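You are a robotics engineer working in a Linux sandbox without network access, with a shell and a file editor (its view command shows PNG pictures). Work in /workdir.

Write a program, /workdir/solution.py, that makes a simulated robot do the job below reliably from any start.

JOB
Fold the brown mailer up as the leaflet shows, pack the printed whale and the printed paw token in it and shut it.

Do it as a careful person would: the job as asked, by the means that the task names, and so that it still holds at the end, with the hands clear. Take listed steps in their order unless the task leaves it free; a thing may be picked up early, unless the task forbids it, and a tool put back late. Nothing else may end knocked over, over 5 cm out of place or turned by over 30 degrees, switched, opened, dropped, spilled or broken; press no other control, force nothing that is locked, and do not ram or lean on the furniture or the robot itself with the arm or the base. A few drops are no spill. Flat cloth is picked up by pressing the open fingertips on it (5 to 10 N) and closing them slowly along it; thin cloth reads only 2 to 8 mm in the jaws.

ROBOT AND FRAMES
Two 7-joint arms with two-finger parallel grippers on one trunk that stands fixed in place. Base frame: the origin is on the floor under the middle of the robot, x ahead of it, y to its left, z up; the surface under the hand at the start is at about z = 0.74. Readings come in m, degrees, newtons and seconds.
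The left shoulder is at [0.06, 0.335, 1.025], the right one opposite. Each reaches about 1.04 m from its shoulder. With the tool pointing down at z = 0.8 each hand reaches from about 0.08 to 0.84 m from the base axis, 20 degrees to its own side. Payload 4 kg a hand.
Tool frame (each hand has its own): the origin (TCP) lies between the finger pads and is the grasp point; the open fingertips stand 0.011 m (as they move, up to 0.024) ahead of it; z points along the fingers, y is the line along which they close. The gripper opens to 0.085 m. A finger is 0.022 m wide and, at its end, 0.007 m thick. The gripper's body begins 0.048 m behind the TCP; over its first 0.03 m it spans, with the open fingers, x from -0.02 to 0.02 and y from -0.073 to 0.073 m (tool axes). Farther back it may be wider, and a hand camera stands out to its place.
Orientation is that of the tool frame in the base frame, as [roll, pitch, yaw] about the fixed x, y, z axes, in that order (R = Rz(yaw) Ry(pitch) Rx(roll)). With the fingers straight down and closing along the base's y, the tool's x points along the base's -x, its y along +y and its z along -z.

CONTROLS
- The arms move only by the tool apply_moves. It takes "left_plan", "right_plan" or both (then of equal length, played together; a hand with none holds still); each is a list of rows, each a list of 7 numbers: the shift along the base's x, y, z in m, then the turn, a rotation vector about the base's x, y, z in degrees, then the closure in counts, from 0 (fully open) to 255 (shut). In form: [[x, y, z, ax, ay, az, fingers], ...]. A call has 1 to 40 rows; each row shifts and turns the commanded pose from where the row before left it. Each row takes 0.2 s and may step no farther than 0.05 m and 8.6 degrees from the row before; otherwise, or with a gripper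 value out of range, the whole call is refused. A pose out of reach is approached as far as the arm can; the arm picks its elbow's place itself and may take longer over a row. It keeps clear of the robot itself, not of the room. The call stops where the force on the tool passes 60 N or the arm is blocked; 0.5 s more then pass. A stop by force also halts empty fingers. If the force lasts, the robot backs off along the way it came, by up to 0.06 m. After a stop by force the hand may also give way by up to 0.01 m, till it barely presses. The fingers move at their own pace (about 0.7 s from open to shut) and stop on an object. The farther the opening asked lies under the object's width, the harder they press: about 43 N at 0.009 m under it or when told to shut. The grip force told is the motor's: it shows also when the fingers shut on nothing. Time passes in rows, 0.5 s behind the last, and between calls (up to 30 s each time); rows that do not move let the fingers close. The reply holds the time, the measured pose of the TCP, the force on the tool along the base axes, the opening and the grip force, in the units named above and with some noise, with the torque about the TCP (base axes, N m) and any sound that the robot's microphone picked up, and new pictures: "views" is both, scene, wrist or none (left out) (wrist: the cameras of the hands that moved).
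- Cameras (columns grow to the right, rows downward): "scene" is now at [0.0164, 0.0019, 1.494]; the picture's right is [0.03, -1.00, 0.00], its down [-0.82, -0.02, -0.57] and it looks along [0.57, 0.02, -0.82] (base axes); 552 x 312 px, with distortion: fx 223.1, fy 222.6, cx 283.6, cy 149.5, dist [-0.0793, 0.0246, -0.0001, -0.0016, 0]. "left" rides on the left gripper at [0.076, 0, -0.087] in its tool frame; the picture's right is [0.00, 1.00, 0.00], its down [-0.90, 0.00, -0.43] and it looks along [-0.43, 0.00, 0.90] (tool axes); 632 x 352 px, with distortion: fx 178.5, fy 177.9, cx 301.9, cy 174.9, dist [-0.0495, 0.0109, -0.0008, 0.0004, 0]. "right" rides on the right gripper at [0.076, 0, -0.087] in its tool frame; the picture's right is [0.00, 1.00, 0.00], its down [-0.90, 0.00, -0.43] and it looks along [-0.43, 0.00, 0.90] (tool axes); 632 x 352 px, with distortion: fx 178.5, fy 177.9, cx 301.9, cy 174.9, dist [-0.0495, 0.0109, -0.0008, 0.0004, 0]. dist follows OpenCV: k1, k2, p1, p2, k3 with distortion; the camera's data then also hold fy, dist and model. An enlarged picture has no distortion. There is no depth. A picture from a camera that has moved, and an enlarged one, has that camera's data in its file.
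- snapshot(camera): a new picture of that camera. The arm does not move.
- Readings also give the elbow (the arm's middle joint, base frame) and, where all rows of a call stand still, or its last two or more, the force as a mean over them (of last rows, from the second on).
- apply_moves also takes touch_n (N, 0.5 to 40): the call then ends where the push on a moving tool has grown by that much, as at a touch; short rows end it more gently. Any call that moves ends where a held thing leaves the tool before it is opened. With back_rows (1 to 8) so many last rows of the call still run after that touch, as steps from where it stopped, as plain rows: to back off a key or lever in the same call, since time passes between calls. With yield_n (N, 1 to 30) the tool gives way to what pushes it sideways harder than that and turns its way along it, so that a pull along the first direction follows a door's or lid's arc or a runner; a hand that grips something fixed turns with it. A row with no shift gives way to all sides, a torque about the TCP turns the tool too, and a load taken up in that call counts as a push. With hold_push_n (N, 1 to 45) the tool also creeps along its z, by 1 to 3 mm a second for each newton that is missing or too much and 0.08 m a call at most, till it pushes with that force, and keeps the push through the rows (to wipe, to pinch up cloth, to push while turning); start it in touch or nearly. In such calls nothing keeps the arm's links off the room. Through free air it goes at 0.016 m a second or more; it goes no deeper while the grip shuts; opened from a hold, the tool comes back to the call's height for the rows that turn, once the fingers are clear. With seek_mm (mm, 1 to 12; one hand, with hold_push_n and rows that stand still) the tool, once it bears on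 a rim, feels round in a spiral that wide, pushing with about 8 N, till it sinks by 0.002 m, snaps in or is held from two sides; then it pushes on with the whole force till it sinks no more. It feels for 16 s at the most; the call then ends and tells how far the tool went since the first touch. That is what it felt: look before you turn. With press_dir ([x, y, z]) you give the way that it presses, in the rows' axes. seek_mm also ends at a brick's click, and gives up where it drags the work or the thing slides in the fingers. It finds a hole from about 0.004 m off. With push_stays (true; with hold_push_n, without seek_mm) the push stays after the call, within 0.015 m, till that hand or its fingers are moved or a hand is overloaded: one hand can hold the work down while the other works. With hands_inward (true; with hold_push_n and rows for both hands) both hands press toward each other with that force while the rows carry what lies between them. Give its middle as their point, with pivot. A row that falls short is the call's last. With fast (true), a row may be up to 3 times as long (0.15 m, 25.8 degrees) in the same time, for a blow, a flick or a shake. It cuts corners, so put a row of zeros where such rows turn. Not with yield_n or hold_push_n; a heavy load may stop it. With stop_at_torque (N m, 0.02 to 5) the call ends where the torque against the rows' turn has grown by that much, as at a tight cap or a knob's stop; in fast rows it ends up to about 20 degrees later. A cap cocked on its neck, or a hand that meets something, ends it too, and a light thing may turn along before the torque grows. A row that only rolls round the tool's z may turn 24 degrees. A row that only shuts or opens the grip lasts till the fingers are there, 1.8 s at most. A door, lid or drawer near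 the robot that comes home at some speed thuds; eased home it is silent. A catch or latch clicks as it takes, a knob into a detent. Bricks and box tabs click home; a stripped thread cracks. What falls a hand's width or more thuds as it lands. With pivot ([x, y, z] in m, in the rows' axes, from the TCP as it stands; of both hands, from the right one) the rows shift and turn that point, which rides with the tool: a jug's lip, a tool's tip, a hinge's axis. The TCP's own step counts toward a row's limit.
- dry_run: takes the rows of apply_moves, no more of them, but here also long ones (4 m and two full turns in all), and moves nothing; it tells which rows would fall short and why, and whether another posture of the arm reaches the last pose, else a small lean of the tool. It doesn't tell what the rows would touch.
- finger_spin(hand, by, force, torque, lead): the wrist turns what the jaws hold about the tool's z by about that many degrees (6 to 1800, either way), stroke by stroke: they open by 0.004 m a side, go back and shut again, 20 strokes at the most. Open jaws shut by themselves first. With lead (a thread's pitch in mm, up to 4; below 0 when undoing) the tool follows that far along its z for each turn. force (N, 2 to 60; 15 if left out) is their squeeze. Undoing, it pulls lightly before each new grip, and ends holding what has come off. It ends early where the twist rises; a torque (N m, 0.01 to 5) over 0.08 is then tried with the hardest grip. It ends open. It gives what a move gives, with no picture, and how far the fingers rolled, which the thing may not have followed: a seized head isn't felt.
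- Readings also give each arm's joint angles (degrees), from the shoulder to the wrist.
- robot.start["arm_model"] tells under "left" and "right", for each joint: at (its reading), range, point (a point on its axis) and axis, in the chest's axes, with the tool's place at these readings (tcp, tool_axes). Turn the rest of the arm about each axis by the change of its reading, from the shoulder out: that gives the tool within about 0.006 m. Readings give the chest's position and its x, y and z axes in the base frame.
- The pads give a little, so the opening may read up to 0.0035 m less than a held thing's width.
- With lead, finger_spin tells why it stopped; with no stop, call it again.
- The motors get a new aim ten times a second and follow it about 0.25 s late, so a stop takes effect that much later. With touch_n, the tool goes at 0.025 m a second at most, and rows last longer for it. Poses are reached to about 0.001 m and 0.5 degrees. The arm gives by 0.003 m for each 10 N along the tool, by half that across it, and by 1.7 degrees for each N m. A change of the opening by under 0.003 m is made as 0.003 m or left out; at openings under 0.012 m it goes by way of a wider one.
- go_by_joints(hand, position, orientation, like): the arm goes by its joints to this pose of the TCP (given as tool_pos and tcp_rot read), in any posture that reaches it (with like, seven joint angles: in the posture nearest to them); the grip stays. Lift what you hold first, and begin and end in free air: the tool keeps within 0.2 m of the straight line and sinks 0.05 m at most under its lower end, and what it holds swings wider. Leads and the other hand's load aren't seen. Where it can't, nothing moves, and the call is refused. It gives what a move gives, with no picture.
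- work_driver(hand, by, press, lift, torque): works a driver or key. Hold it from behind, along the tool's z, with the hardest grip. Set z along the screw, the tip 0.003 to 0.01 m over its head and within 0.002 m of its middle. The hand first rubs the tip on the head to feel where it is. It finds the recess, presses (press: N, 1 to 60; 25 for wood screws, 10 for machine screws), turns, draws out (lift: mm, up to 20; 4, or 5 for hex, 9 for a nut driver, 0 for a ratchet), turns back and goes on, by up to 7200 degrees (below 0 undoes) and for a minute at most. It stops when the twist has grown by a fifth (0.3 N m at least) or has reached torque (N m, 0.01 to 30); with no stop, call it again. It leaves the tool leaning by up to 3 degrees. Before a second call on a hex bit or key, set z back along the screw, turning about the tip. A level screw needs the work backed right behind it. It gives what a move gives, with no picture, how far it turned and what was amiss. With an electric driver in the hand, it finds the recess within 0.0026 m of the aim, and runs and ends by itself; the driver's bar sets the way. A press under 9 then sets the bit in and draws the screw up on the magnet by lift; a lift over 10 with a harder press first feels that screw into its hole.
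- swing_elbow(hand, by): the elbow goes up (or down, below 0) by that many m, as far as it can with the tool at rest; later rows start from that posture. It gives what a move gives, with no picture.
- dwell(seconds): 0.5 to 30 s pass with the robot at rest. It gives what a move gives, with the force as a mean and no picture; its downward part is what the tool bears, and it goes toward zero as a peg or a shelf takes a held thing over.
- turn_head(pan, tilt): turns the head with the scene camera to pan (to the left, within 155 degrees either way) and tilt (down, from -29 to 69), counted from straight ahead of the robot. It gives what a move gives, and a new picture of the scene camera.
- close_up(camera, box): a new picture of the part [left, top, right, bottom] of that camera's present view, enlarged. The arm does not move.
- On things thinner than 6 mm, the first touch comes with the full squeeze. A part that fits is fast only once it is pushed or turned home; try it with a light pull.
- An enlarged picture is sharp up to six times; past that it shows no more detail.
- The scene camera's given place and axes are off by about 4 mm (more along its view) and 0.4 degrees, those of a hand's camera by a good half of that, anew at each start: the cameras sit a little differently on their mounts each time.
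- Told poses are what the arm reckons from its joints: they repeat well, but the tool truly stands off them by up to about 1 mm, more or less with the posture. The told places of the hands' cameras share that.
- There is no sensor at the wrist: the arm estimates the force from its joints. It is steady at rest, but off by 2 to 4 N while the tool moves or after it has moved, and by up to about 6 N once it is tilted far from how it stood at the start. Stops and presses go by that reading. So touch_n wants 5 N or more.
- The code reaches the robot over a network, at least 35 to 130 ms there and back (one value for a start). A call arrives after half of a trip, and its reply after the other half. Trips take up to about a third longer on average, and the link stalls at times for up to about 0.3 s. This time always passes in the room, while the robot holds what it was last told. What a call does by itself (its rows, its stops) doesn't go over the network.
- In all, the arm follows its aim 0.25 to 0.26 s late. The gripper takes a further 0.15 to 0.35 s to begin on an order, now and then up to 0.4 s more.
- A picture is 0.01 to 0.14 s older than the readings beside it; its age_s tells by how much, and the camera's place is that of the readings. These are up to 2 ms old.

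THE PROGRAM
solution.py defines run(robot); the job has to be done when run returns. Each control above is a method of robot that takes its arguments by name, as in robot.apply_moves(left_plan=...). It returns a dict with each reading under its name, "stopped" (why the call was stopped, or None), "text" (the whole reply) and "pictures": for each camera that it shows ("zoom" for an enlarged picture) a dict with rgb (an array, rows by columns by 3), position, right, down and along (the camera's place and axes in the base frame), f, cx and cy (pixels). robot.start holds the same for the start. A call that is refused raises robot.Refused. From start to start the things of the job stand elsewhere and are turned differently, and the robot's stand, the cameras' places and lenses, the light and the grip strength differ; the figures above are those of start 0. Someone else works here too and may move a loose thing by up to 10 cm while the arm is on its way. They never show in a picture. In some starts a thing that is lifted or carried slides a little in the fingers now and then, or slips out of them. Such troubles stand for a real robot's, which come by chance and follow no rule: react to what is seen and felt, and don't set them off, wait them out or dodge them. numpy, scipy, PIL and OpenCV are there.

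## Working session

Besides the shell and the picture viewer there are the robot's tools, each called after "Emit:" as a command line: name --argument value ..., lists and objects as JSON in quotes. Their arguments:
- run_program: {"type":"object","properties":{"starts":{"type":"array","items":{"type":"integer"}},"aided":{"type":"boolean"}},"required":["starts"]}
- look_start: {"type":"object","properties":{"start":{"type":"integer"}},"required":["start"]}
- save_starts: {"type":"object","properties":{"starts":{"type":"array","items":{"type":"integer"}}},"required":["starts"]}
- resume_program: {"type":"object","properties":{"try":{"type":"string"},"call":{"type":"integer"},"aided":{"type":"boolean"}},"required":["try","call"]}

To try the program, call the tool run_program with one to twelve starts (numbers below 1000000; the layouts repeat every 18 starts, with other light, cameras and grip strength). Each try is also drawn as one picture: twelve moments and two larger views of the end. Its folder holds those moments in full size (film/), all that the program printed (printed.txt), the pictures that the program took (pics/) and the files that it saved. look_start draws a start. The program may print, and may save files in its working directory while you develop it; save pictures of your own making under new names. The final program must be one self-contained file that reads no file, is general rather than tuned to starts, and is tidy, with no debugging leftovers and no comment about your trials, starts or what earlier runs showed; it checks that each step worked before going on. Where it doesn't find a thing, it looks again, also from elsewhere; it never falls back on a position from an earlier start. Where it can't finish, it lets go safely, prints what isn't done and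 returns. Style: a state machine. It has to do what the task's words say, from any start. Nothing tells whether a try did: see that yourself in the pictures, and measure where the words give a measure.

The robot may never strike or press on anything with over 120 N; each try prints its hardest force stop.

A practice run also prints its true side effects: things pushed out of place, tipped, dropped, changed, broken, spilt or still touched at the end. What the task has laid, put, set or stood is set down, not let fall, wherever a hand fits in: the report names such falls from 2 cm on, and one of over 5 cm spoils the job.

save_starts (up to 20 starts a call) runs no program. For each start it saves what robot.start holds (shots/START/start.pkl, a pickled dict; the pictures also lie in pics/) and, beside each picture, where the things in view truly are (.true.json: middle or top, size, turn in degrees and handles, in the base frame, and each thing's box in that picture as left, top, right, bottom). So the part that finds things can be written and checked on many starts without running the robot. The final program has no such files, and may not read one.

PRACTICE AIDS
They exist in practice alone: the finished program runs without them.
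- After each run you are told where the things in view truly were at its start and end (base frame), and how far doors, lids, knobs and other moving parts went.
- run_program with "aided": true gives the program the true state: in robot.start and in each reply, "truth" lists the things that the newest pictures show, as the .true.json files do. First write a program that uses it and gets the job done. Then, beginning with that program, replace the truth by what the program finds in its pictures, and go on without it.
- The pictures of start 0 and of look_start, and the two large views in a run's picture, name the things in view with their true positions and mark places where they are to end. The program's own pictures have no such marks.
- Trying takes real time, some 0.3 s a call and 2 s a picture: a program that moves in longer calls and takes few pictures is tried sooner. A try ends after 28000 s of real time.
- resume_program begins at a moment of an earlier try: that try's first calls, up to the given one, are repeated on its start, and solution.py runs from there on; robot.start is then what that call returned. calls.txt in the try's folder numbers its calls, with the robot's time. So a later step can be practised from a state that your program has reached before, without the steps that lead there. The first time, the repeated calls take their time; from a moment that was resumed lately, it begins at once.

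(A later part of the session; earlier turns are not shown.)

```bash
cd /workdir; ls; ls dev; cat dev/lib.py; cat dev/model.py
```

```text
dev
pics
runs
shots
solution.py
start0
tmp
chk.py
e1.py
e10.py
e11.py
e12.py
e13.py
e14.py
e15.py
e16.py
e17.py
e18.py
e19.py
e2.py
e20.py
e21.py
e22.py
e23.py
e24.py
e25.py
e26.py
e27.py
e28.py
e29.py
e3.py
e30.py
e31.py
e4.py
e5.py
e6.py
e7.py
e8.py
e9.py
fake.py
kin.py
lib.py
lid.py
mk.sh
model.py
pr.py
sheet.py
st.py
util.py
import numpy as np, cv2, time
from scipy.spatial.transform import Rotation as Rot
np.set_printoptions(precision=1, suppress=True, linewidth=200)
HANDS = ('left', 'right')
def unit(v):
    v = np.asarray(v, float); return v / np.linalg.norm(v)
def rz(d): return Rot.from_euler('z', d, degrees=True).as_matrix()
def rot(axis, d): return Rot.from_rotvec(unit(axis) * d, degrees=True).as_matrix()
def tool(z, x):
    z = unit(z); x = np.asarray(x, float); x = unit(x - z * (x @ z))
    return np.column_stack([x, np.cross(z, x), z])
def counts(w_mm):
    return float(np.clip(255 * (1 - w_mm / 85.3), 0, 255))
class Abort(Exception): pass
class Dev:
    verbose = True; guard = 0; out = None
    """poses in the mailer frame, mm; z = 0 on the table"""
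    def __init__(s, robot, grip=None):
        import sys; s.out = sys.stdout
        s.robot = robot; s.r = robot.start; s.T = {}
        s.cmd = {}; s.grip = {}
        for h in HANDS:
            s.sync(h); s.grip[h] = 255 if s.r[h + '_grip_width'] < 0.005 else counts(s.r[h + '_grip_width'] * 1000)
            if s.r[h + '_grip_width'] > 0.084: s.grip[h] = 0
        if grip: s.grip.update(grip)
        s.O = np.array([500., 0, 740]); s.A = np.eye(3); s.n = 0; s.shots = []
        s.note(s.r)
    def note(s, r):
        s.r = {**s.r, **r}; s.last = r; s.k = getattr(s, 'k', 0) + 1
        for t in r.get('truth') or []:
            s.T[t['name'].replace('brown mailer ', '')] = dict(t, t=s.k)
        return r
    def frame(s, x, y, yaw):
        s.O = np.array([x, y, 740.]); s.A = rz(yaw)
    def frame_truth(s):
        m = s.T['brown mailer']; s.frame(m['centre'][0] * 1000, m['centre'][1] * 1000, m['yaw'] + 90)
    def meas_w(s, h):
        return np.array(s.r[h + '_tool_pos']) * 1000, Rot.from_euler('xyz', s.r[h + '_tcp_rot'], degrees=True).as_matrix()
    def sync(s, h): s.cmd[h] = s.meas_w(h)
    def loc(s, pose): return s.A.T @ (pose[0] - s.O), s.A.T @ pose[1]
    def wor(s, pose): return s.O + s.A @ np.asarray(pose[0], float), s.A @ pose[1]
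    def at(s, h): return s.loc(s.cmd[h])
    def meas(s, h): return s.loc(s.meas_w(h))
    def force(s, h): return s.A.T @ np.array(s.r[h + '_force'])
    def go(s, left=None, right=None, step=40, turn=8, tag='', hold=0, **kw):
        """each hand: list of (p, R[, grip]) or None entries, played together"""
        W = {h: w for h, w in zip(HANDS, (left, right)) if w is not None}
        W = {h: [w] if isinstance(w, tuple) else list(w) for h, w in W.items()}
        n = max(len(w) for w in W.values())
        rows = {h: [] for h in W}; cur = {h: s.cmd[h] for h in W}; track = {h: [] for h in W}
        for i in range(n):
            seg = {}; k = 1
            for h, w in W.items():
                e = w[i] if i < len(w) else None
                if e is None: tgt = cur[h]
                else:
                    c = s.loc(cur[h])
                    tgt = s.wor((c[0] if e[0] is None else e[0], c[1] if e[1] is None else e[1]))
                    if len(e) > 2: s.grip[h] = e[2]
                d = tgt[0] - cur[h][0]; rv = Rot.from_matrix(tgt[1] @ cur[h][1].T).as_rotvec(degrees=True)
                k = max(k, int(np.ceil(np.linalg.norm(d) / step - 1e-6)), int(np.ceil(np.linalg.norm(rv) / turn - 1e-6)))
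                seg[h] = d, rv; cur[h] = tgt
            for h in W:
                rows[h] += [[*map(float, seg[h][0] / k / 1000), *map(float, seg[h][1] / k), s.grip[h]]] * k
        for h in W: rows[h] += [[0, 0, 0, 0, 0, 0, s.grip[h]]] * hold
        N = len(next(iter(rows.values()))); views = kw.pop('views', None)
        for a in range(0, N, 40):
            k2 = dict(kw)
            if views and a + 40 >= N: k2['views'] = views
            r = s.note(s.robot.apply_moves(**{h + '_plan': rows[h][a:a + 40] for h in W}, **k2)); s.n += 1
            short = 'out of reach' in r['text'] or 'short by' in r['text']
            if r['stopped'] or short: break
        for h in W:
            if r['stopped'] or short or 'hold_push_n' in kw or 'yield_n' in kw: s.sync(h)
            else: s.cmd[h] = cur[h]
        s.log(tag, list(W))
        if s.guard:
            m = s.T.get('brown mailer'); off = np.linalg.norm(np.array(m['centre'][:2]) * 1000 - s.O[:2]) if m and m['t'] == s.k else 0
            if (r['stopped'] and 'limit' in r['stopped']) or off > s.guard:
                import sys; sys.stdout = sys.__stdout__ if s.out is None else s.out
                s.log('ABORT', list(W)); raise Abort()
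        return r
    def log(s, tag, hs=HANDS):
        if not tag and not s.r["stopped"] and "short" not in s.r["text"]: return
        r = s.r; out = f"#{s.n} t{r['t']:.0f} {tag}"
        for h in hs:
            m = s.meas(h); c = s.at(h)
            ang = np.linalg.norm(Rot.from_matrix(m[1] @ c[1].T).as_rotvec(degrees=True))
            out += f" | {h[0].upper()} {m[0]} e{m[0]-c[0]} {ang:.1f}d F{s.force(h)} w{r[h+'_grip_width']*1000:.1f}"
        if r['stopped']: out += ' STOP ' + ('touch' if 'as much as was asked' in r['stopped'] else str(r['stopped'])[:150])
        known = ('stops so far', 'stopped in', 't:', 'left_', 'right_', 'chest', 'head', 'left joints', 'right joints', 'truth')
        extra = [l for l in r['text'].split('\n') if l and not l.startswith(known)]
        if extra: out += ' || ' + ' / '.join(extra)[:400]
        print(out, end='' if 'truth' in s.last and s.verbose else '\n')
        if 'truth' in s.last and s.verbose: s.angles()
    def angles(s, fresh=True):
        ab = lambda n: ''.join(w[0] for w in n.split()).upper() if n != 'lid' else 'LID'
        o = ' '.join(f"{ab(n)}={t['now']:.1f}" for n, t in sorted(s.T.items()) if 'now' in t and abs(t['now']) >= 0.3 and (t['t'] == s.k or not fresh))
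        m = s.T.get('brown mailer')
        if m: o += f" | M {s.A.T @ (np.array(m['centre'])*1000 - s.O)} yaw {m['yaw']+90} tilt {m['tilt']}" + ('' if m['t'] == s.k else ' (old)')
        print('  >', o)
    def project(s, pic, P):
        d = np.atleast_2d(P) / 1000 - pic['position']
        z = d @ pic['along']; x = d @ pic['right'] / z; y = d @ pic['down'] / z
        if pic.get('dist') is not None:
            k1, k2, p1, p2, k3 = pic['dist']; q = x * x + y * y; g = 1 + k1 * q + k2 * q * q + k3 * q ** 3
            x, y = x * g + 2 * p1 * x * y + p2 * (q + 2 * x * x), y * g + p1 * (q + 2 * y * y) + 2 * p2 * x * y
        return np.column_stack([pic['cx'] + pic['f'] * x, pic['cy'] + pic.get('fy', pic['f']) * y])
    def cam(s, c):
        if c == 'scene': return s.scene if hasattr(s, 'scene') else s.robot.start['pictures']['scene']
        p, R = s.meas_w(c)
        return dict(position=(p + R @ [76, 0, -87]) / 1000, right=R @ [0, 1, 0], down=R @ [-.903, 0, -.43], along=R @ [-.43, 0, .903], f=178.5, cx=301.9, cy=174.9, dist=[-0.0495, 0.0109, -0.0008, 0.0004, 0])
    def zoom(s, c='scene', p=(0, 0, 30), half=150, tag=''):
        if c == 'scene' and not hasattr(s, 'scene'):
            s.scene = (s.robot.start.get('pictures') or {}).get('scene')
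            if s.scene is None: s.scene = s.note(s.robot.snapshot(camera='scene'))['pictures']['scene']; s.n += 1
        pic = s.cam(c); P = s.O + s.A @ np.array(p, float)
        u, v = s.project(pic, P)[0]; w = half / 1000 * pic['f'] / ((P / 1000 - pic['position']) @ pic['along'])
        Wd, Hd = (552, 312) if c == 'scene' else (632, 352)
        w = min(w, Wd / 2 - 1); hh = w * Hd / Wd
        u = np.clip(u, w, Wd - w); v = np.clip(v, hh, Hd - hh)
        r = s.note(s.robot.close_up(camera=c, box=[int(u - w), int(v - hh), int(u + w), int(v + hh)])); s.n += 1
        print(f'#{s.n} zoom {c} {tag}', end=''); s.angles()
        return r['pictures']['zoom']
    def snap(s, c, tag=''):
        r = s.note(s.robot.snapshot(camera=c)); s.n += 1
        print(f'#{s.n} snap {c} {tag}'); s.angles()
        return r['pictures'][c]
    def joints(s, h, pose, **kw):
        p, R = s.wor(pose)
        s.note(s.robot.go_by_joints(hand=h, position=list(map(float, p / 1000)), orientation=list(map(float, Rot.from_matrix(R).as_euler('xyz', degrees=True))), **kw)); s.n += 1
        s.sync(h); s.log('joints', [h]); print('    ', s.r[h + '_joint angles'])
DOWN = (0, 0, -1)

def ahead(w): return 11 + np.sqrt(56.4 ** 2 - (w / 2 - 5.5) ** 2) - 42.9
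def tip(p, R, w=0, off=(0, 0, 0)):
    """pose whose fingertip end centre (+off, tool axes) is at p"""
    return (np.asarray(p, float) - R @ (np.array([0, 0, ahead(w)]) + off), R, counts(w))
def cs(a): return np.cos(np.radians(a)), np.sin(np.radians(a))
import io, contextlib
def quiet(): return contextlib.redirect_stdout(io.StringIO())

def run(robot):
    d = Dev(robot)
    try: main(d)
    except Abort: print('aborted')
# ---- blank model (mailer frame: u to the lid, v to the left, mm; hinges at mid thickness)
def _panels():
    P = {'base': (None, None, None, [(-49, -83), (49, -83), (49, 83), (-49, 83)]),
         'FW': ('base', (-49, 0), (-1, 0), [(-49, -80), (-49, 80), (-107.5, 80), (-107.5, -80)]),
         'BW': ('base', (49, 0), (1, 0), [(49, 80), (49, -80), (108, -80), (108, 80)]),
         'LID': ('BW', (108, 0), (1, 0), [(108, 72), (108, -72), (202.5, -72), (202.5, 72)]),
         'TF': ('LID', (202.5, 0), (1, 0), [(202.5, 67), (202.5, -67), (236, -67), (249, -61), (255, -48), (255, 48), (249, 61), (236, 67)])}
    for n, s in (('L', 1), ('R', -1)):
        m = lambda pts, k=1: [(k * u, s * v) for u, v in pts]
        ear = [(52, 80), (106, 80), (104, 99), (90, 124), (56, 124), (52, 120)]
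        P[n + 'FE'] = ('FW', (0, 80 * s), (0, s), m(ear, -1))
        P[n + 'BE'] = ('BW', (0, 80 * s), (0, s), m(ear))
        P[n + 'OW'] = ('base', (0, 83 * s), (0, s), m([(-50.5, 83), (50.5, 83), (50.5, 142.4), (-50.5, 142.4)]))
        P[n + 'WT'] = (n + 'OW', (0, 142.4 * s), (0, s), m([(-47, 142.4), (47, 142.4), (47, 149), (-47, 149)]))
        P[n + 'IW'] = (n + 'WT', (0, 149 * s), (0, s), m([(-47, 149), (47, 149), (43.5, 207), (-43.5, 207)]))
        P[n + 'LW'] = ('LID', (0, 72 * s), (0, s), m([(110, 72), (197, 72), (179, 122), (150, 122), (137, 111), (125, 100), (115, 87)]))
    return P
PANELS = _panels()
def placed(name, q):
    """(R, t): flat coordinates (u, v, z) -> mailer frame"""
    parent, h, e, _ = PANELS[name]
    if parent is None: return np.eye(3), np.zeros(3)
    Rp, tp = placed(parent, q); h = np.array([*h, 1.5]); R = rot((e[1], -e[0], 0), q.get(name, 0))
    return Rp @ R, tp + Rp @ (h - R @ h)
def spot(name, q, u, v, z=1.5):
    R, t = placed(name, q); return R @ (u, v, z) + t
def _box(x, y, z, s):
    g = [np.linspace(a, b, max(2, int((b - a) / s) + 1)) for a, b in (x, y, z)]
    G = np.stack(np.meshgrid(*g, indexing='ij'), -1); m = np.ones(G.shape[:3], bool); m[1:-1, 1:-1, 1:-1] = False
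    return G[m]
def _link(a, b, r, hx, s):
    a, b = np.array(a, float), np.array(b, float); L = np.linalg.norm(b - a); e = (b - a) / L; n = np.array([-e[1], e[0]])
    B = _box((-hx, hx), (-r, r), (-r * .7, L + r * .7), s)
    return np.column_stack([B[:, 0], a + B[:, 1:2] * n + B[:, 2:3] * e])
_G = {}
def gripper(w):
    """points of the hand (tool frame) and their part: 0 pad, 1 finger back, 2 links, 3 body, 4 camera"""
    w = round(w)
    if w in _G: return _G[w]
    a = ahead(w); h = w / 2; k = np.radians(45.8 * (1 - w / 85.3)); parts = []
    cp = (30.6 + 31.5 * np.cos(k) + 3.76 * np.sin(k), -83.5 + 31.5 * np.sin(k) - 3.76 * np.cos(k))
    one = [(_box((-11, 11), (h, h + 7), (a - 37.5, a), 1.0), 0), (_link((h + 6, a - 8), (h + 9, a - 40), 3.5, 7, 2), 1),
           (_link((h + 7.5, a - 44.5), (h + 25.5, a - 51), 6, 13.5, 3), 2), (_link((h + 25.5, a - 51), cp, 6, 13.5, 3), 2),
           (_link(cp, (30.6, -83.5), 6, 13.5, 4), 2), (_link((h + 7.5, a - 44.5), (13.2, -77.5), 6, 19.5, 3), 2)]
    for p, c in one: parts += [(p, c), (p * (1, -1, 1), c)]
    t = np.linspace(0, 2 * np.pi, 40, endpoint=False)
    for z in np.arange(-310, -60, 5.):
        rx, ry = (46, 46) if z < -138 else (37.5, 42) if z < -85 else (37.5 - (z + 85) * .7, 40)
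        parts.append((np.column_stack([rx * np.cos(t), ry * np.sin(t), z + 0 * t]), 3))
    c = _box((-14, 14), (-14, 14), (-28, 0), 4) @ rot((0, 1, 0), -25.5).T + (76, 0, -87)
    parts += [(c, 4), (_box((-57, -35), (-16, 16), (-126, -85), 4), 4), (_box((37, 70), (-6, 6), (-110, -100), 4), 4), (_box((40, 78), (-46, 46), (-165, -138), 5), 4)]
    _G[w] = np.vstack([p for p, _ in parts]), np.concatenate([np.full(len(p), c) for p, c in parts])
    return _G[w]
def outside(name, F):
    """in-plane distance outside the (convex) panel for flat points F; <0 inside"""
    V = np.array(PANELS[name][3], float); E = np.roll(V, -1, 0) - V; N = np.column_stack([E[:, 1], -E[:, 0]]) / np.linalg.norm(E, axis=1)[:, None]
    if ((V.mean(0) - V) * N).sum() > 0: N = -N
    return (F[:, :2] @ N.T - (V * N).sum(1)).max(1)
def width(c): return 85.3 * (1 - c / 255)
def cloud(pose):
    G, part = gripper(width(pose[2])); return G @ pose[1].T + pose[0], part
def push(name, q, u, v, R, w=0, off=(0, 0, 0), deep=0):
    """pose whose fingertip lies at flat (u, v) of the panel and touches its outer face"""
    Rp, t = placed(name, q); pose = tip(Rp @ (u, v, 0) + t, R, w, off)
    X, part = cloud(pose); X = X[part <= 1]
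    if w > 5: X = X[((X - pose[0]) @ R[:, 1]) * off[1] > 0]
    F = (X - t) @ Rp; lift = F[outside(name, F) <= 0, 2].max()
    return (pose[0] - Rp[:, 2] * (lift - deep), R, pose[2])
```

```bash
cd /workdir; cat dev/st.py; cat dev/lid.py
```

```text
EDGE = 372
V = tool(DOWN, (-1, 0, 0))
def lean_robot(t): return tool((cs(t)[0], 0, -cs(t)[1]), (-1, 0, 0))
def up(d, h, dz=30, back=0):
    p, R = d.at(h); t = (p + (0, 0, dz) - R[:, 2] * back, R)
    with quiet():
        for _ in range(2):
            if not d.go(**{h: t}, step=12)['stopped']: break
def rest_on(pose, z=3):
    X, part = cloud(pose); return (pose[0] + (0, 0, z - X[part <= 1, 2].min()), *pose[1:])
def over(pose, dz, back=0): return (pose[0] + (0, 0, dz) - pose[1][:, 2] * back, *pose[1:])
def hold(d, h, pose, n=35):
    pose = rest_on(pose)
    d.go(**{h: over(pose, 6)}, hold=1)
    with quiet(): d.go(**{h: over(pose, -8)}, step=2, touch_n=6)
    d.go(**{h: (None, None)}, hold=6, hold_push_n=n, press_dir=[0, 0, -1], push_stays=True, tag='hold')
def wait(d, t, h): d.note(d.robot.dwell(seconds=t)); d.n += 1; d.log('dwelt', [h])
def look(d, tag='', half=200, p=(0, 0, 40)): d.zoom('scene', p, half, tag)
def slide(d, h, x, y, yaw=0, u=10, w=85, z0=60, R=V):
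    for k in range(3):
        d.frame_truth(); O, A = d.O.copy(), d.A.copy(); now = np.degrees(np.arctan2(A[1, 0], A[0, 0]))
        if np.hypot(O[0] - x, O[1] - y) < 2.5 and abs(now - yaw) < 1.1: break
        s = 1 if h == 'left' else -1; dy = yaw - now
        G = rz(-now + s * max(0, -s * dy)) @ R
        P = rest_on(tip((u, 0, 0), G, w))
        with quiet():
            d.go(**{h: [over(P, z0 if k == 0 else 15), over(P, 6)]}, hold=1)
            d.go(**{h: over(P, -8)}, step=4, hold=1)
            g = 1.12; d.frame(O[0] + (x - O[0]) * g, O[1] + (y - O[1]) * g, now + dy * g)
            d.go(**{h: over(P, -8)}, step=10, turn=2, hold=1)
            up(d, h, 24)
            if d.T['brown mailer']['t'] != d.k: look(d)
        print('slid', d.T['brown mailer']['centre'], d.T['brown mailer']['yaw'] + 90)
    d.frame_truth()
def back_wall(d):
    RB = tool((-.15, -cs(32)[0], -cs(32)[1]), (0, 0, 1)); RA = lean_robot(45)
    B0 = rest_on(tip((226, 50, 0), RB), 4); A0 = rest_on(tip((-88, -20, 0), RA, 60))
    d.go(left=tip((150, 150, 150), rz(90) @ V), right=over(A0, 120))
    d.go(left=[(B0[0] + (8, 60, 60), RB), (B0[0] + (8, 60, 6), RB)], right=[over(A0, 40), over(A0, 6)])
    d.go(right=over(A0, -11), step=3, hold=1, tag='seesaw')
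    look(d)
    d.go(left=B0, step=15, tag='under')
    d.go(right=over(A0, 15), step=4, tag='let down')
    H = tip((22, 0, 0), tool((0, cs(62)[0], -cs(62)[1]), (-1, 0, 0)))
    d.go(right=[over(A0, 60), over(H, 60), over(H, 25)])
    hold(d, 'right', H)
    P = lambda th: push('TF', {'BW': th}, 226, 50, RB)
    d.go(left=[P(a) for a in (15, 22, 30, 40, 50, 60, 74)], tag='74', hold=1)
    d.go(left=[P(a) for a in (60, 45, 30, 22)], tag='back', hold=1)
    d.go(left=(P(22)[0] + (0, 130, 30), RB))
def back_wall2(d):
    RB = tool((-.15, -cs(32)[0], -cs(32)[1]), (0, 0, 1)); P = lambda th: push('TF', {'BW': th}, 226, 50, RB)
    F = tip((0, -165, 0), tool((0, cs(65)[0], -cs(65)[1]), (0, 1, 0)), 70)
    up(d, 'right', 80)
    d.go(left=[tip((-60, 60, 150), V), tip((100, 190, 170), rz(70) @ V), (P(22)[0] + (0, 130, 30), RB), P(22)], right=[tip((0, -165, 90), rz(-60) @ V, 70), over(F, 30)])
    hold(d, 'right', F)
    RC = tool((-.35, -.55, -.76), (0, -1, 1)); mix = lambda f: Rot.from_rotvec(Rot.from_matrix(RC @ RB.T).as_rotvec() * f).as_matrix() @ RB
    Q = lambda th, u, v, f: push('TF' if u > 203 else 'LID' if u > 108 else 'BW', {'BW': th}, u, v, mix(f))
    d.go(left=[P(a) for a in (30, 40, 50, 60, 70, 80, 90, 100)], tag='100', hold=1)
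    d.go(left=[Q(*a) for a in ((110, 226, 50, .3), (120, 215, 45, .6), (125, 190, 40, 1), (128, 160, 30, 1), (130, 130, 25, 1), (130, 94, 20, 1))], tag='130', hold=1)
    d.go(left=[Q(a, 94, 20, 1) for a in (139, BWMAX)], tag='max', hold=1); wait(d, 15, 'left')
    look(d)
    d.go(left=[Q(*a) for a in ((135, 94, 20, 1), (120, 100, 20, 1), (105, 130, 25, 1), (92, 180, 40, 1), (80, 215, 50, .6))] + [P(65)], tag='back', hold=1)
    d.go(left=(P(65)[0] + (0, 130, 0), RB), tag='off')
    up(d, 'right', 25)
BWMAX = 148
def front_wall(d):
    phi = 55; R = lean_robot(phi)
    d.go(left=[tip((60, 190, 130), rz(45) @ V, 0), tip((-90, 90, 70), lean_robot(70), 0), tip((-135, 25, 25), R, 0)])
    def P(th, back=0):
        c2, s2 = cs(th); e = np.array((-c2, 0, s2)); n = np.array((s2, 0, c2)); Hg = np.array((-49, 25, 1.5))
        q = Hg + 58.5 * e - 1.5 * n + 16 * R[:, 2] if th < phi else Hg + 42.5 * e - 1.5 * n
        return tip(q + 11 * R[:, 0] - (back, 0, 0), R, 0)
    d.go(left=[P(-3, 15), P(-3)], tag='under', step=15)
    d.go(left=[P(a) for a in range(5, 56, 10)], tag='55', hold=1)
    Q = lambda th: push('FW', {'FW': th}, -91, 25, R)
    d.go(left=[Q(a) for a in (65, 80, 95, 110, 125, 136, 145)], tag='145', hold=1); wait(d, 15, 'left')
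    look(d, half=150)
    d.go(left=[Q(a) for a in (125, 110, 95, 80, 65)], tag='back', hold=1)
    d.go(left=tip((-100, 40, 100), lean_robot(70)))
def ear_pose(n, e, wall=87, t=40):
    s = 1 if n[0] == 'L' else -1; k = -1 if n[1] == 'F' else 1
    a = np.interp(e, (0, 60, 160), (8, 5, -14))
    R = tool((-k * cs(a)[1] * cs(t)[0], -s * cs(a)[0] * cs(t)[0], -cs(t)[1]), (0, 0, 1))
    return rest_on(push(n, {n[1] + 'W': wall, n: e}, k * 62, s * 111, R), 6.5)
def side_R(s, t, a=0): return tool((cs(a)[1] * cs(t)[0], -s * cs(a)[0] * cs(t)[0], -cs(t)[1]), (0, 0, 1))
def ears(d, side, emax=168, held=False):
    s = 1 if side == 'L' else -1; B, A = HANDS if s == 1 else HANDS[::-1]
    H = rest_on(tip((-8, -25 * s, 0), V, 40))
    if not held:
        d.go(**{B: tip((-20, 190 * s, 130), side_R(s, 55), 0)})
        d.go(**{A: [over(H, 90), over(H, 20)]})
        hold(d, A, H)
    for n in (side + 'BE', side + 'FE'):
        P = lambda e: ear_pose(n, e)
        p = P(-25); out = np.array((0, 35 * s, 15))
        d.go(**{B: [(p[0] + out + (0, 0, 30), p[1], 255), (p[0] + out, p[1], 255), p] + [P(e) for e in (0, 20, 40, 60, 80, 100, 120, 140, emax)]}, tag=n, hold=30)
        p = P(60); d.go(**{B: [P(e) for e in (140, 120, 100, 80, 60)] + [(p[0] + out, p[1])]}, tag='back', hold=1)
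    T = tip((0, 70 * s, 14), side_R(s, 40), 36)
    d.go(**{B: [(T[0] + (0, 50 * s, 5), *T[1:]), T, (T[0] + (0, 50 * s, 5), *T[1:])]}, step=15, tag='tidy', hold=1)
    if side == 'R':
        RB = tool((-.15, -s * cs(32)[0], -cs(32)[1]), (0, 0, 1)); P = lambda th: push('TF', {'BW': th}, 226, 50 * s, RB); p = P(55)
        d.go(**{B: [(np.array((30, 200 * s, 120)), RB, 255), (np.array((130, 220 * s, 170)), RB), (p[0] + (0, 90 * s, 20), RB), p] + [P(a) for a in (60, 70, 80, 90, 94)]}, tag='BW up', hold=5)
        d.go(**{B: [P(a) for a in (85, 75, 65)]}, step=4, tag='BW free', hold=1)
        p = P(65); d.go(**{B: (p[0] + (0, 130 * s, 0), RB)})
        d.go(**{B: tip((-30, 200 * s, 150), side_R(s, 70), 0)})
    up(d, A, 90)
def lean_out(s, tau): return tool((0, -s * cs(tau)[1], -cs(tau)[0]), (-1, 0, 0))
def turned(pose, axis, ang, pivot):
    Q = rot(axis, ang); return (Q @ (pose[0] - pivot) + pivot, Q @ pose[1], *pose[2:])
def flap_pose(side, ow, rho, tau, w=0, r=42, u=-15):
    s = 1 if side == 'L' else -1; wt = min(90, max(rho / 2, rho - 10))
    q = {side + 'OW': ow, side + 'WT': wt, side + 'IW': rho - wt}
    off = (0, -s * (w / 2 + 3.5), 0) if w else (0, 0, 0)
    return push(side + 'IW', q, u, s * (149 + r), lean_out(s, tau), w, off), q
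def pinch_pose(side, beta, r, zo, gap=0, u=-5):
    s = 1 if side == 'L' else -1; c, n = cs(beta)
    Pi = np.array((u, s * (76.4 - r * c - 1.5 * n), 60.9 - r * n + 1.5 * c)); Po = np.array((u, s * (84.5 + gap), zo))
    tau = np.degrees(np.arctan2(Pi[2] - Po[2], abs(Po[1] - Pi[1])))
    return tip((Pi + Po) / 2, lean_out(s, tau), np.linalg.norm(Po - Pi)), {side + 'OW': 90, side + 'WT': 90, side + 'IW': beta}
def wall_grip(s, w, u=-49): return tip((u, -28 * s, 37), tool((0, s * .5, -.866), (0, s, 0)), w)
ROLL = ((12, 58, 8), (20, 56, 30), (30, 52, 55), (50, 45, 70), (70, 36, 68), (90, 27, 62))
PINCH = ((15, 40, 33, 2), (30, 40, 28, 0), (45, 42, 23, 0), (55, 44, 20, 0), (65, 44, 19, 0))
def side_wall(d, side, stop=False):
    s = 1 if side == 'L' else -1; B, A = HANDS if s == 1 else HANDS[::-1]
    E = rest_on(tip((-15, 191 * s, 0), lean_out(s, 58), 0), 4); out = np.array((0, 32 * s, 8))
    G0 = wall_grip(s, 64, -54); G = wall_grip(s, 0); G = (G[0] + G[1][:, 2] * 0.5, G[1], 255)
    d.go(**{A: [over(G0, 110, 20), over(G0, 0, 50), G0], B: [over(E, 150, 20), (E[0] + out + (0, 0, 40), E[1], 255), (E[0] + out, E[1])]})
    d.go(**{A: G}, step=3, hold=4, tag='grip')
    d.go(**{A: turned(G, (s, 0, 0), 10, np.array((0, -84 * s, 0)))}, turn=2, hold=1, tag='roll')
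    d.go(**{B: E}, step=12, tag='under')
    d.go(**{A: over(G, -1)}, turn=2, hold=1, tag='level')
    d.go(**{B: [flap_pose(side, a, 11, 58)[0] for a in (10, 20, 30, 45, 60, 75, 90)]}, hold=1, tag='up')
    d.go(**{B: [flap_pose(side, 90, *a)[0] for a in ROLL]}, step=8, hold=2, tag='90')
    pinch(d, side)
def pinch(d, side):
    s = 1 if side == 'L' else -1; B, A = HANDS if s == 1 else HANDS[::-1]
    J = lambda w, z: tip((-5, (84.7 - w / 2) * s, z), V, w)
    d.go(**{B: [pinch_pose(side, *b)[0] for b in PINCH[:3]] + [J(35, 19), J(28, 19)]}, step=4, hold=2, tag='pinch 28')
    d.go(**{B: [J(24, 20), J(20, 22), J(16, 24)]}, step=1.5, hold=2, tag='16')
    d.go(**{B: [J(13, 26), J(10, 28)]}, step=1.5, hold=3, tag='10')
    P = d.at(B)
    d.go(**{B: over(P, -4)}, step=1.5, hold=1, tag='down')
    d.go(**{B: (None, None, counts(30))}, hold=3, tag='open')
    T = tip((-5, 78.5 * s, 72), V, 0)
    d.go(**{B: [(T[0], T[1], counts(30))]}, tag='out'); d.go(**{B: T}, hold=4)
    d.go(**{B: over(T, -12)}, step=2, touch_n=5, tag='touch')
    d.go(**{B: (None, None)}, hold=8, hold_push_n=30, press_dir=[0, 0, -1], tag='press')
    up(d, B, 30); d.go(**{B: tip((-20, 170 * s, 140), V)})
    let_go(d, s)
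def let_go(d, s):
    A = HANDS[s == 1]; G0 = wall_grip(s, 64, -49)
    d.go(**{A: (None, None, counts(40))}, hold=3, tag='let go')
    up(d, A, 20, 70)
BOX = {'FW': 90, 'BW': 89, **{s + k: 90 for s in 'LR' for k in ('FE', 'BE', 'OW', 'WT', 'IW')}}
def lid_grip(w, back=0):
    R = side_R(-1, 20); p = tip((50, -51, 100), R, 0); return (p[0] - R[:, 2] * back, R, counts(w))
def tuck_pose(t): return push('TF', {**BOX, 'TF': t}, 238, -15, V)
def wing_pose(side, e, lid=0):
    s = 1 if side == 'L' else -1; a = np.interp(e, (0, 60, 160), (8, 5, -16)); t = 20
    R = tool((-cs(a)[1] * cs(t)[0], -s * cs(a)[0] * cs(t)[0], -cs(t)[1]), (0, 0, 1))
    return push(side + 'LW', {**BOX, 'LID': lid, side + 'LW': e}, 156, s * 108, R)
def top_hold(s):
    R = tool((0, -s * cs(15)[1], -cs(15)[0]), (0, s, 0)); return tip((-2, 88.5 * s, 61.4), R, 70)
RV = rz(-90) @ V
def lid_pose(lam, s_, w):
    p = spot('LID', {**BOX, 'LID': lam}, 108 + s_, -36, 0)
    return tip(p - (w / 2, 0, 0), RV, w)
def fold_tuck(d, tmax=116):
    d.go(right=[lid_grip(50, 130), lid_grip(50)], left=[over(tuck_pose(-20), 60), tuck_pose(-20)], hold=1)
    d.go(right=lid_grip(0), hold=5, tag='grip')
    d.go(left=[tuck_pose(a) for a in (0, 20, 40, 60, 80)], hold=1, tag='80')
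    d.go(left=[tuck_pose(a) for a in (100, tmax)], hold=1, tag='max')
    d.go(left=[tuck_pose(a) for a in (100, 80, 60, 40)], hold=1, tag='back')
    up(d, 'left', 40)
def fold_wing(d, side, flex=0, emax=168):
    s = 1 if side == 'L' else -1; B = HANDS[s != 1]
    P = lambda e: wing_pose(side, e, flex * cs(e)[0] * (e > 5)); p = P(-25); out = np.array((0, 45 * s, 10))
    d.go(**{B: [(p[0] + out + (-20, 20 * s, 50), p[1], 255), (p[0] + out, p[1], 255), p] + [P(e) for e in (0, 20, 40, 60)]}, tag='60', hold=1)
    d.go(**{B: [P(e) for e in (80, 100, 120, emax)]}, tag='max', hold=30)
    p = P(60); d.go(**{B: [P(e) for e in (120, 100, 80, 60)] + [(p[0] + out, p[1])]}, tag='back', hold=1)
def hold_top(d, s):
    A = HANDS[s != 1]; H = top_hold(s)
    d.go(**{A: [over(H, 10, 50), over(H, 6)]}, hold=1)
    d.go(**{A: over(H, -6)}, step=2, touch_n=6, tag='touch')
    d.go(**{A: (None, None)}, hold=6, hold_push_n=40, press_dir=[0, 0, -1], push_stays=True, tag='hold')
SB = {**BOX, 'BW': 91.3}
def jaws(lam, a, t=None, w=85):
    q = {**SB, 'LID': lam, 'TF': t or 90}; p = spot('LID', q, 202.5 - a, -36, 0)
    if t:
        A, B = spot('TF', q, 202.5, -36, 0), spot('TF', q, 255, -36, 0); f = (p[2] - A[2]) / (B[2] - A[2])
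        w = p[0] - (A + min(f, 1) * (B - A))[0]
    return tip(p - (w / 2, 0, 0), RV, w)
OPEN = ((0, 14), (12, 14), (24, 14), (36, 14), (48, 14))
def shut(d, t=10):
    d.go(right=[tip((0, -170, 260), RV, 85), over(jaws(-8, 14), 70), jaws(-8, 14)], hold=1, tag='at')
    d.go(right=[jaws(*a) for a in OPEN], step=8, hold=1, tag='48', touch_n=12)
    if d.r['stopped']: raise Abort()
    d.go(right=[jaws(48, 14, w=w) for w in (75, 65, 53)], step=3, hold=3, tag='53')
    d.go(right=[jaws(48, 25, w=53), jaws(48, 36, w=53), jaws(48, 42, w=50), jaws(48, 47, w=46)], step=2, hold=3, tag='tucked')
    look(d, half=130)
    w = 46
    d.go(right=[jaws(56, 47, w=w), jaws(66, 47, w=w)], step=3, hold=1, tag='66')
    d.go(right=[jaws(72, 36, w=w), jaws(79, 24, w=w), jaws(87, 19, w=w), jaws(94, 19, w=w)], step=3, hold=1, tag='94')
    wait(d, t, 'right')
    d.go(right=[jaws(a, 19, w=w) for a in (90, 85, 80, 70)], step=1, hold=1, tag='release')
    up(d, 'right', 60); up(d, 'left', 40)
    d.go(right=tip((0, -170, 200), RV, 45), left=over(d.at('left'), 40, 60))
    look(d, half=130)
```

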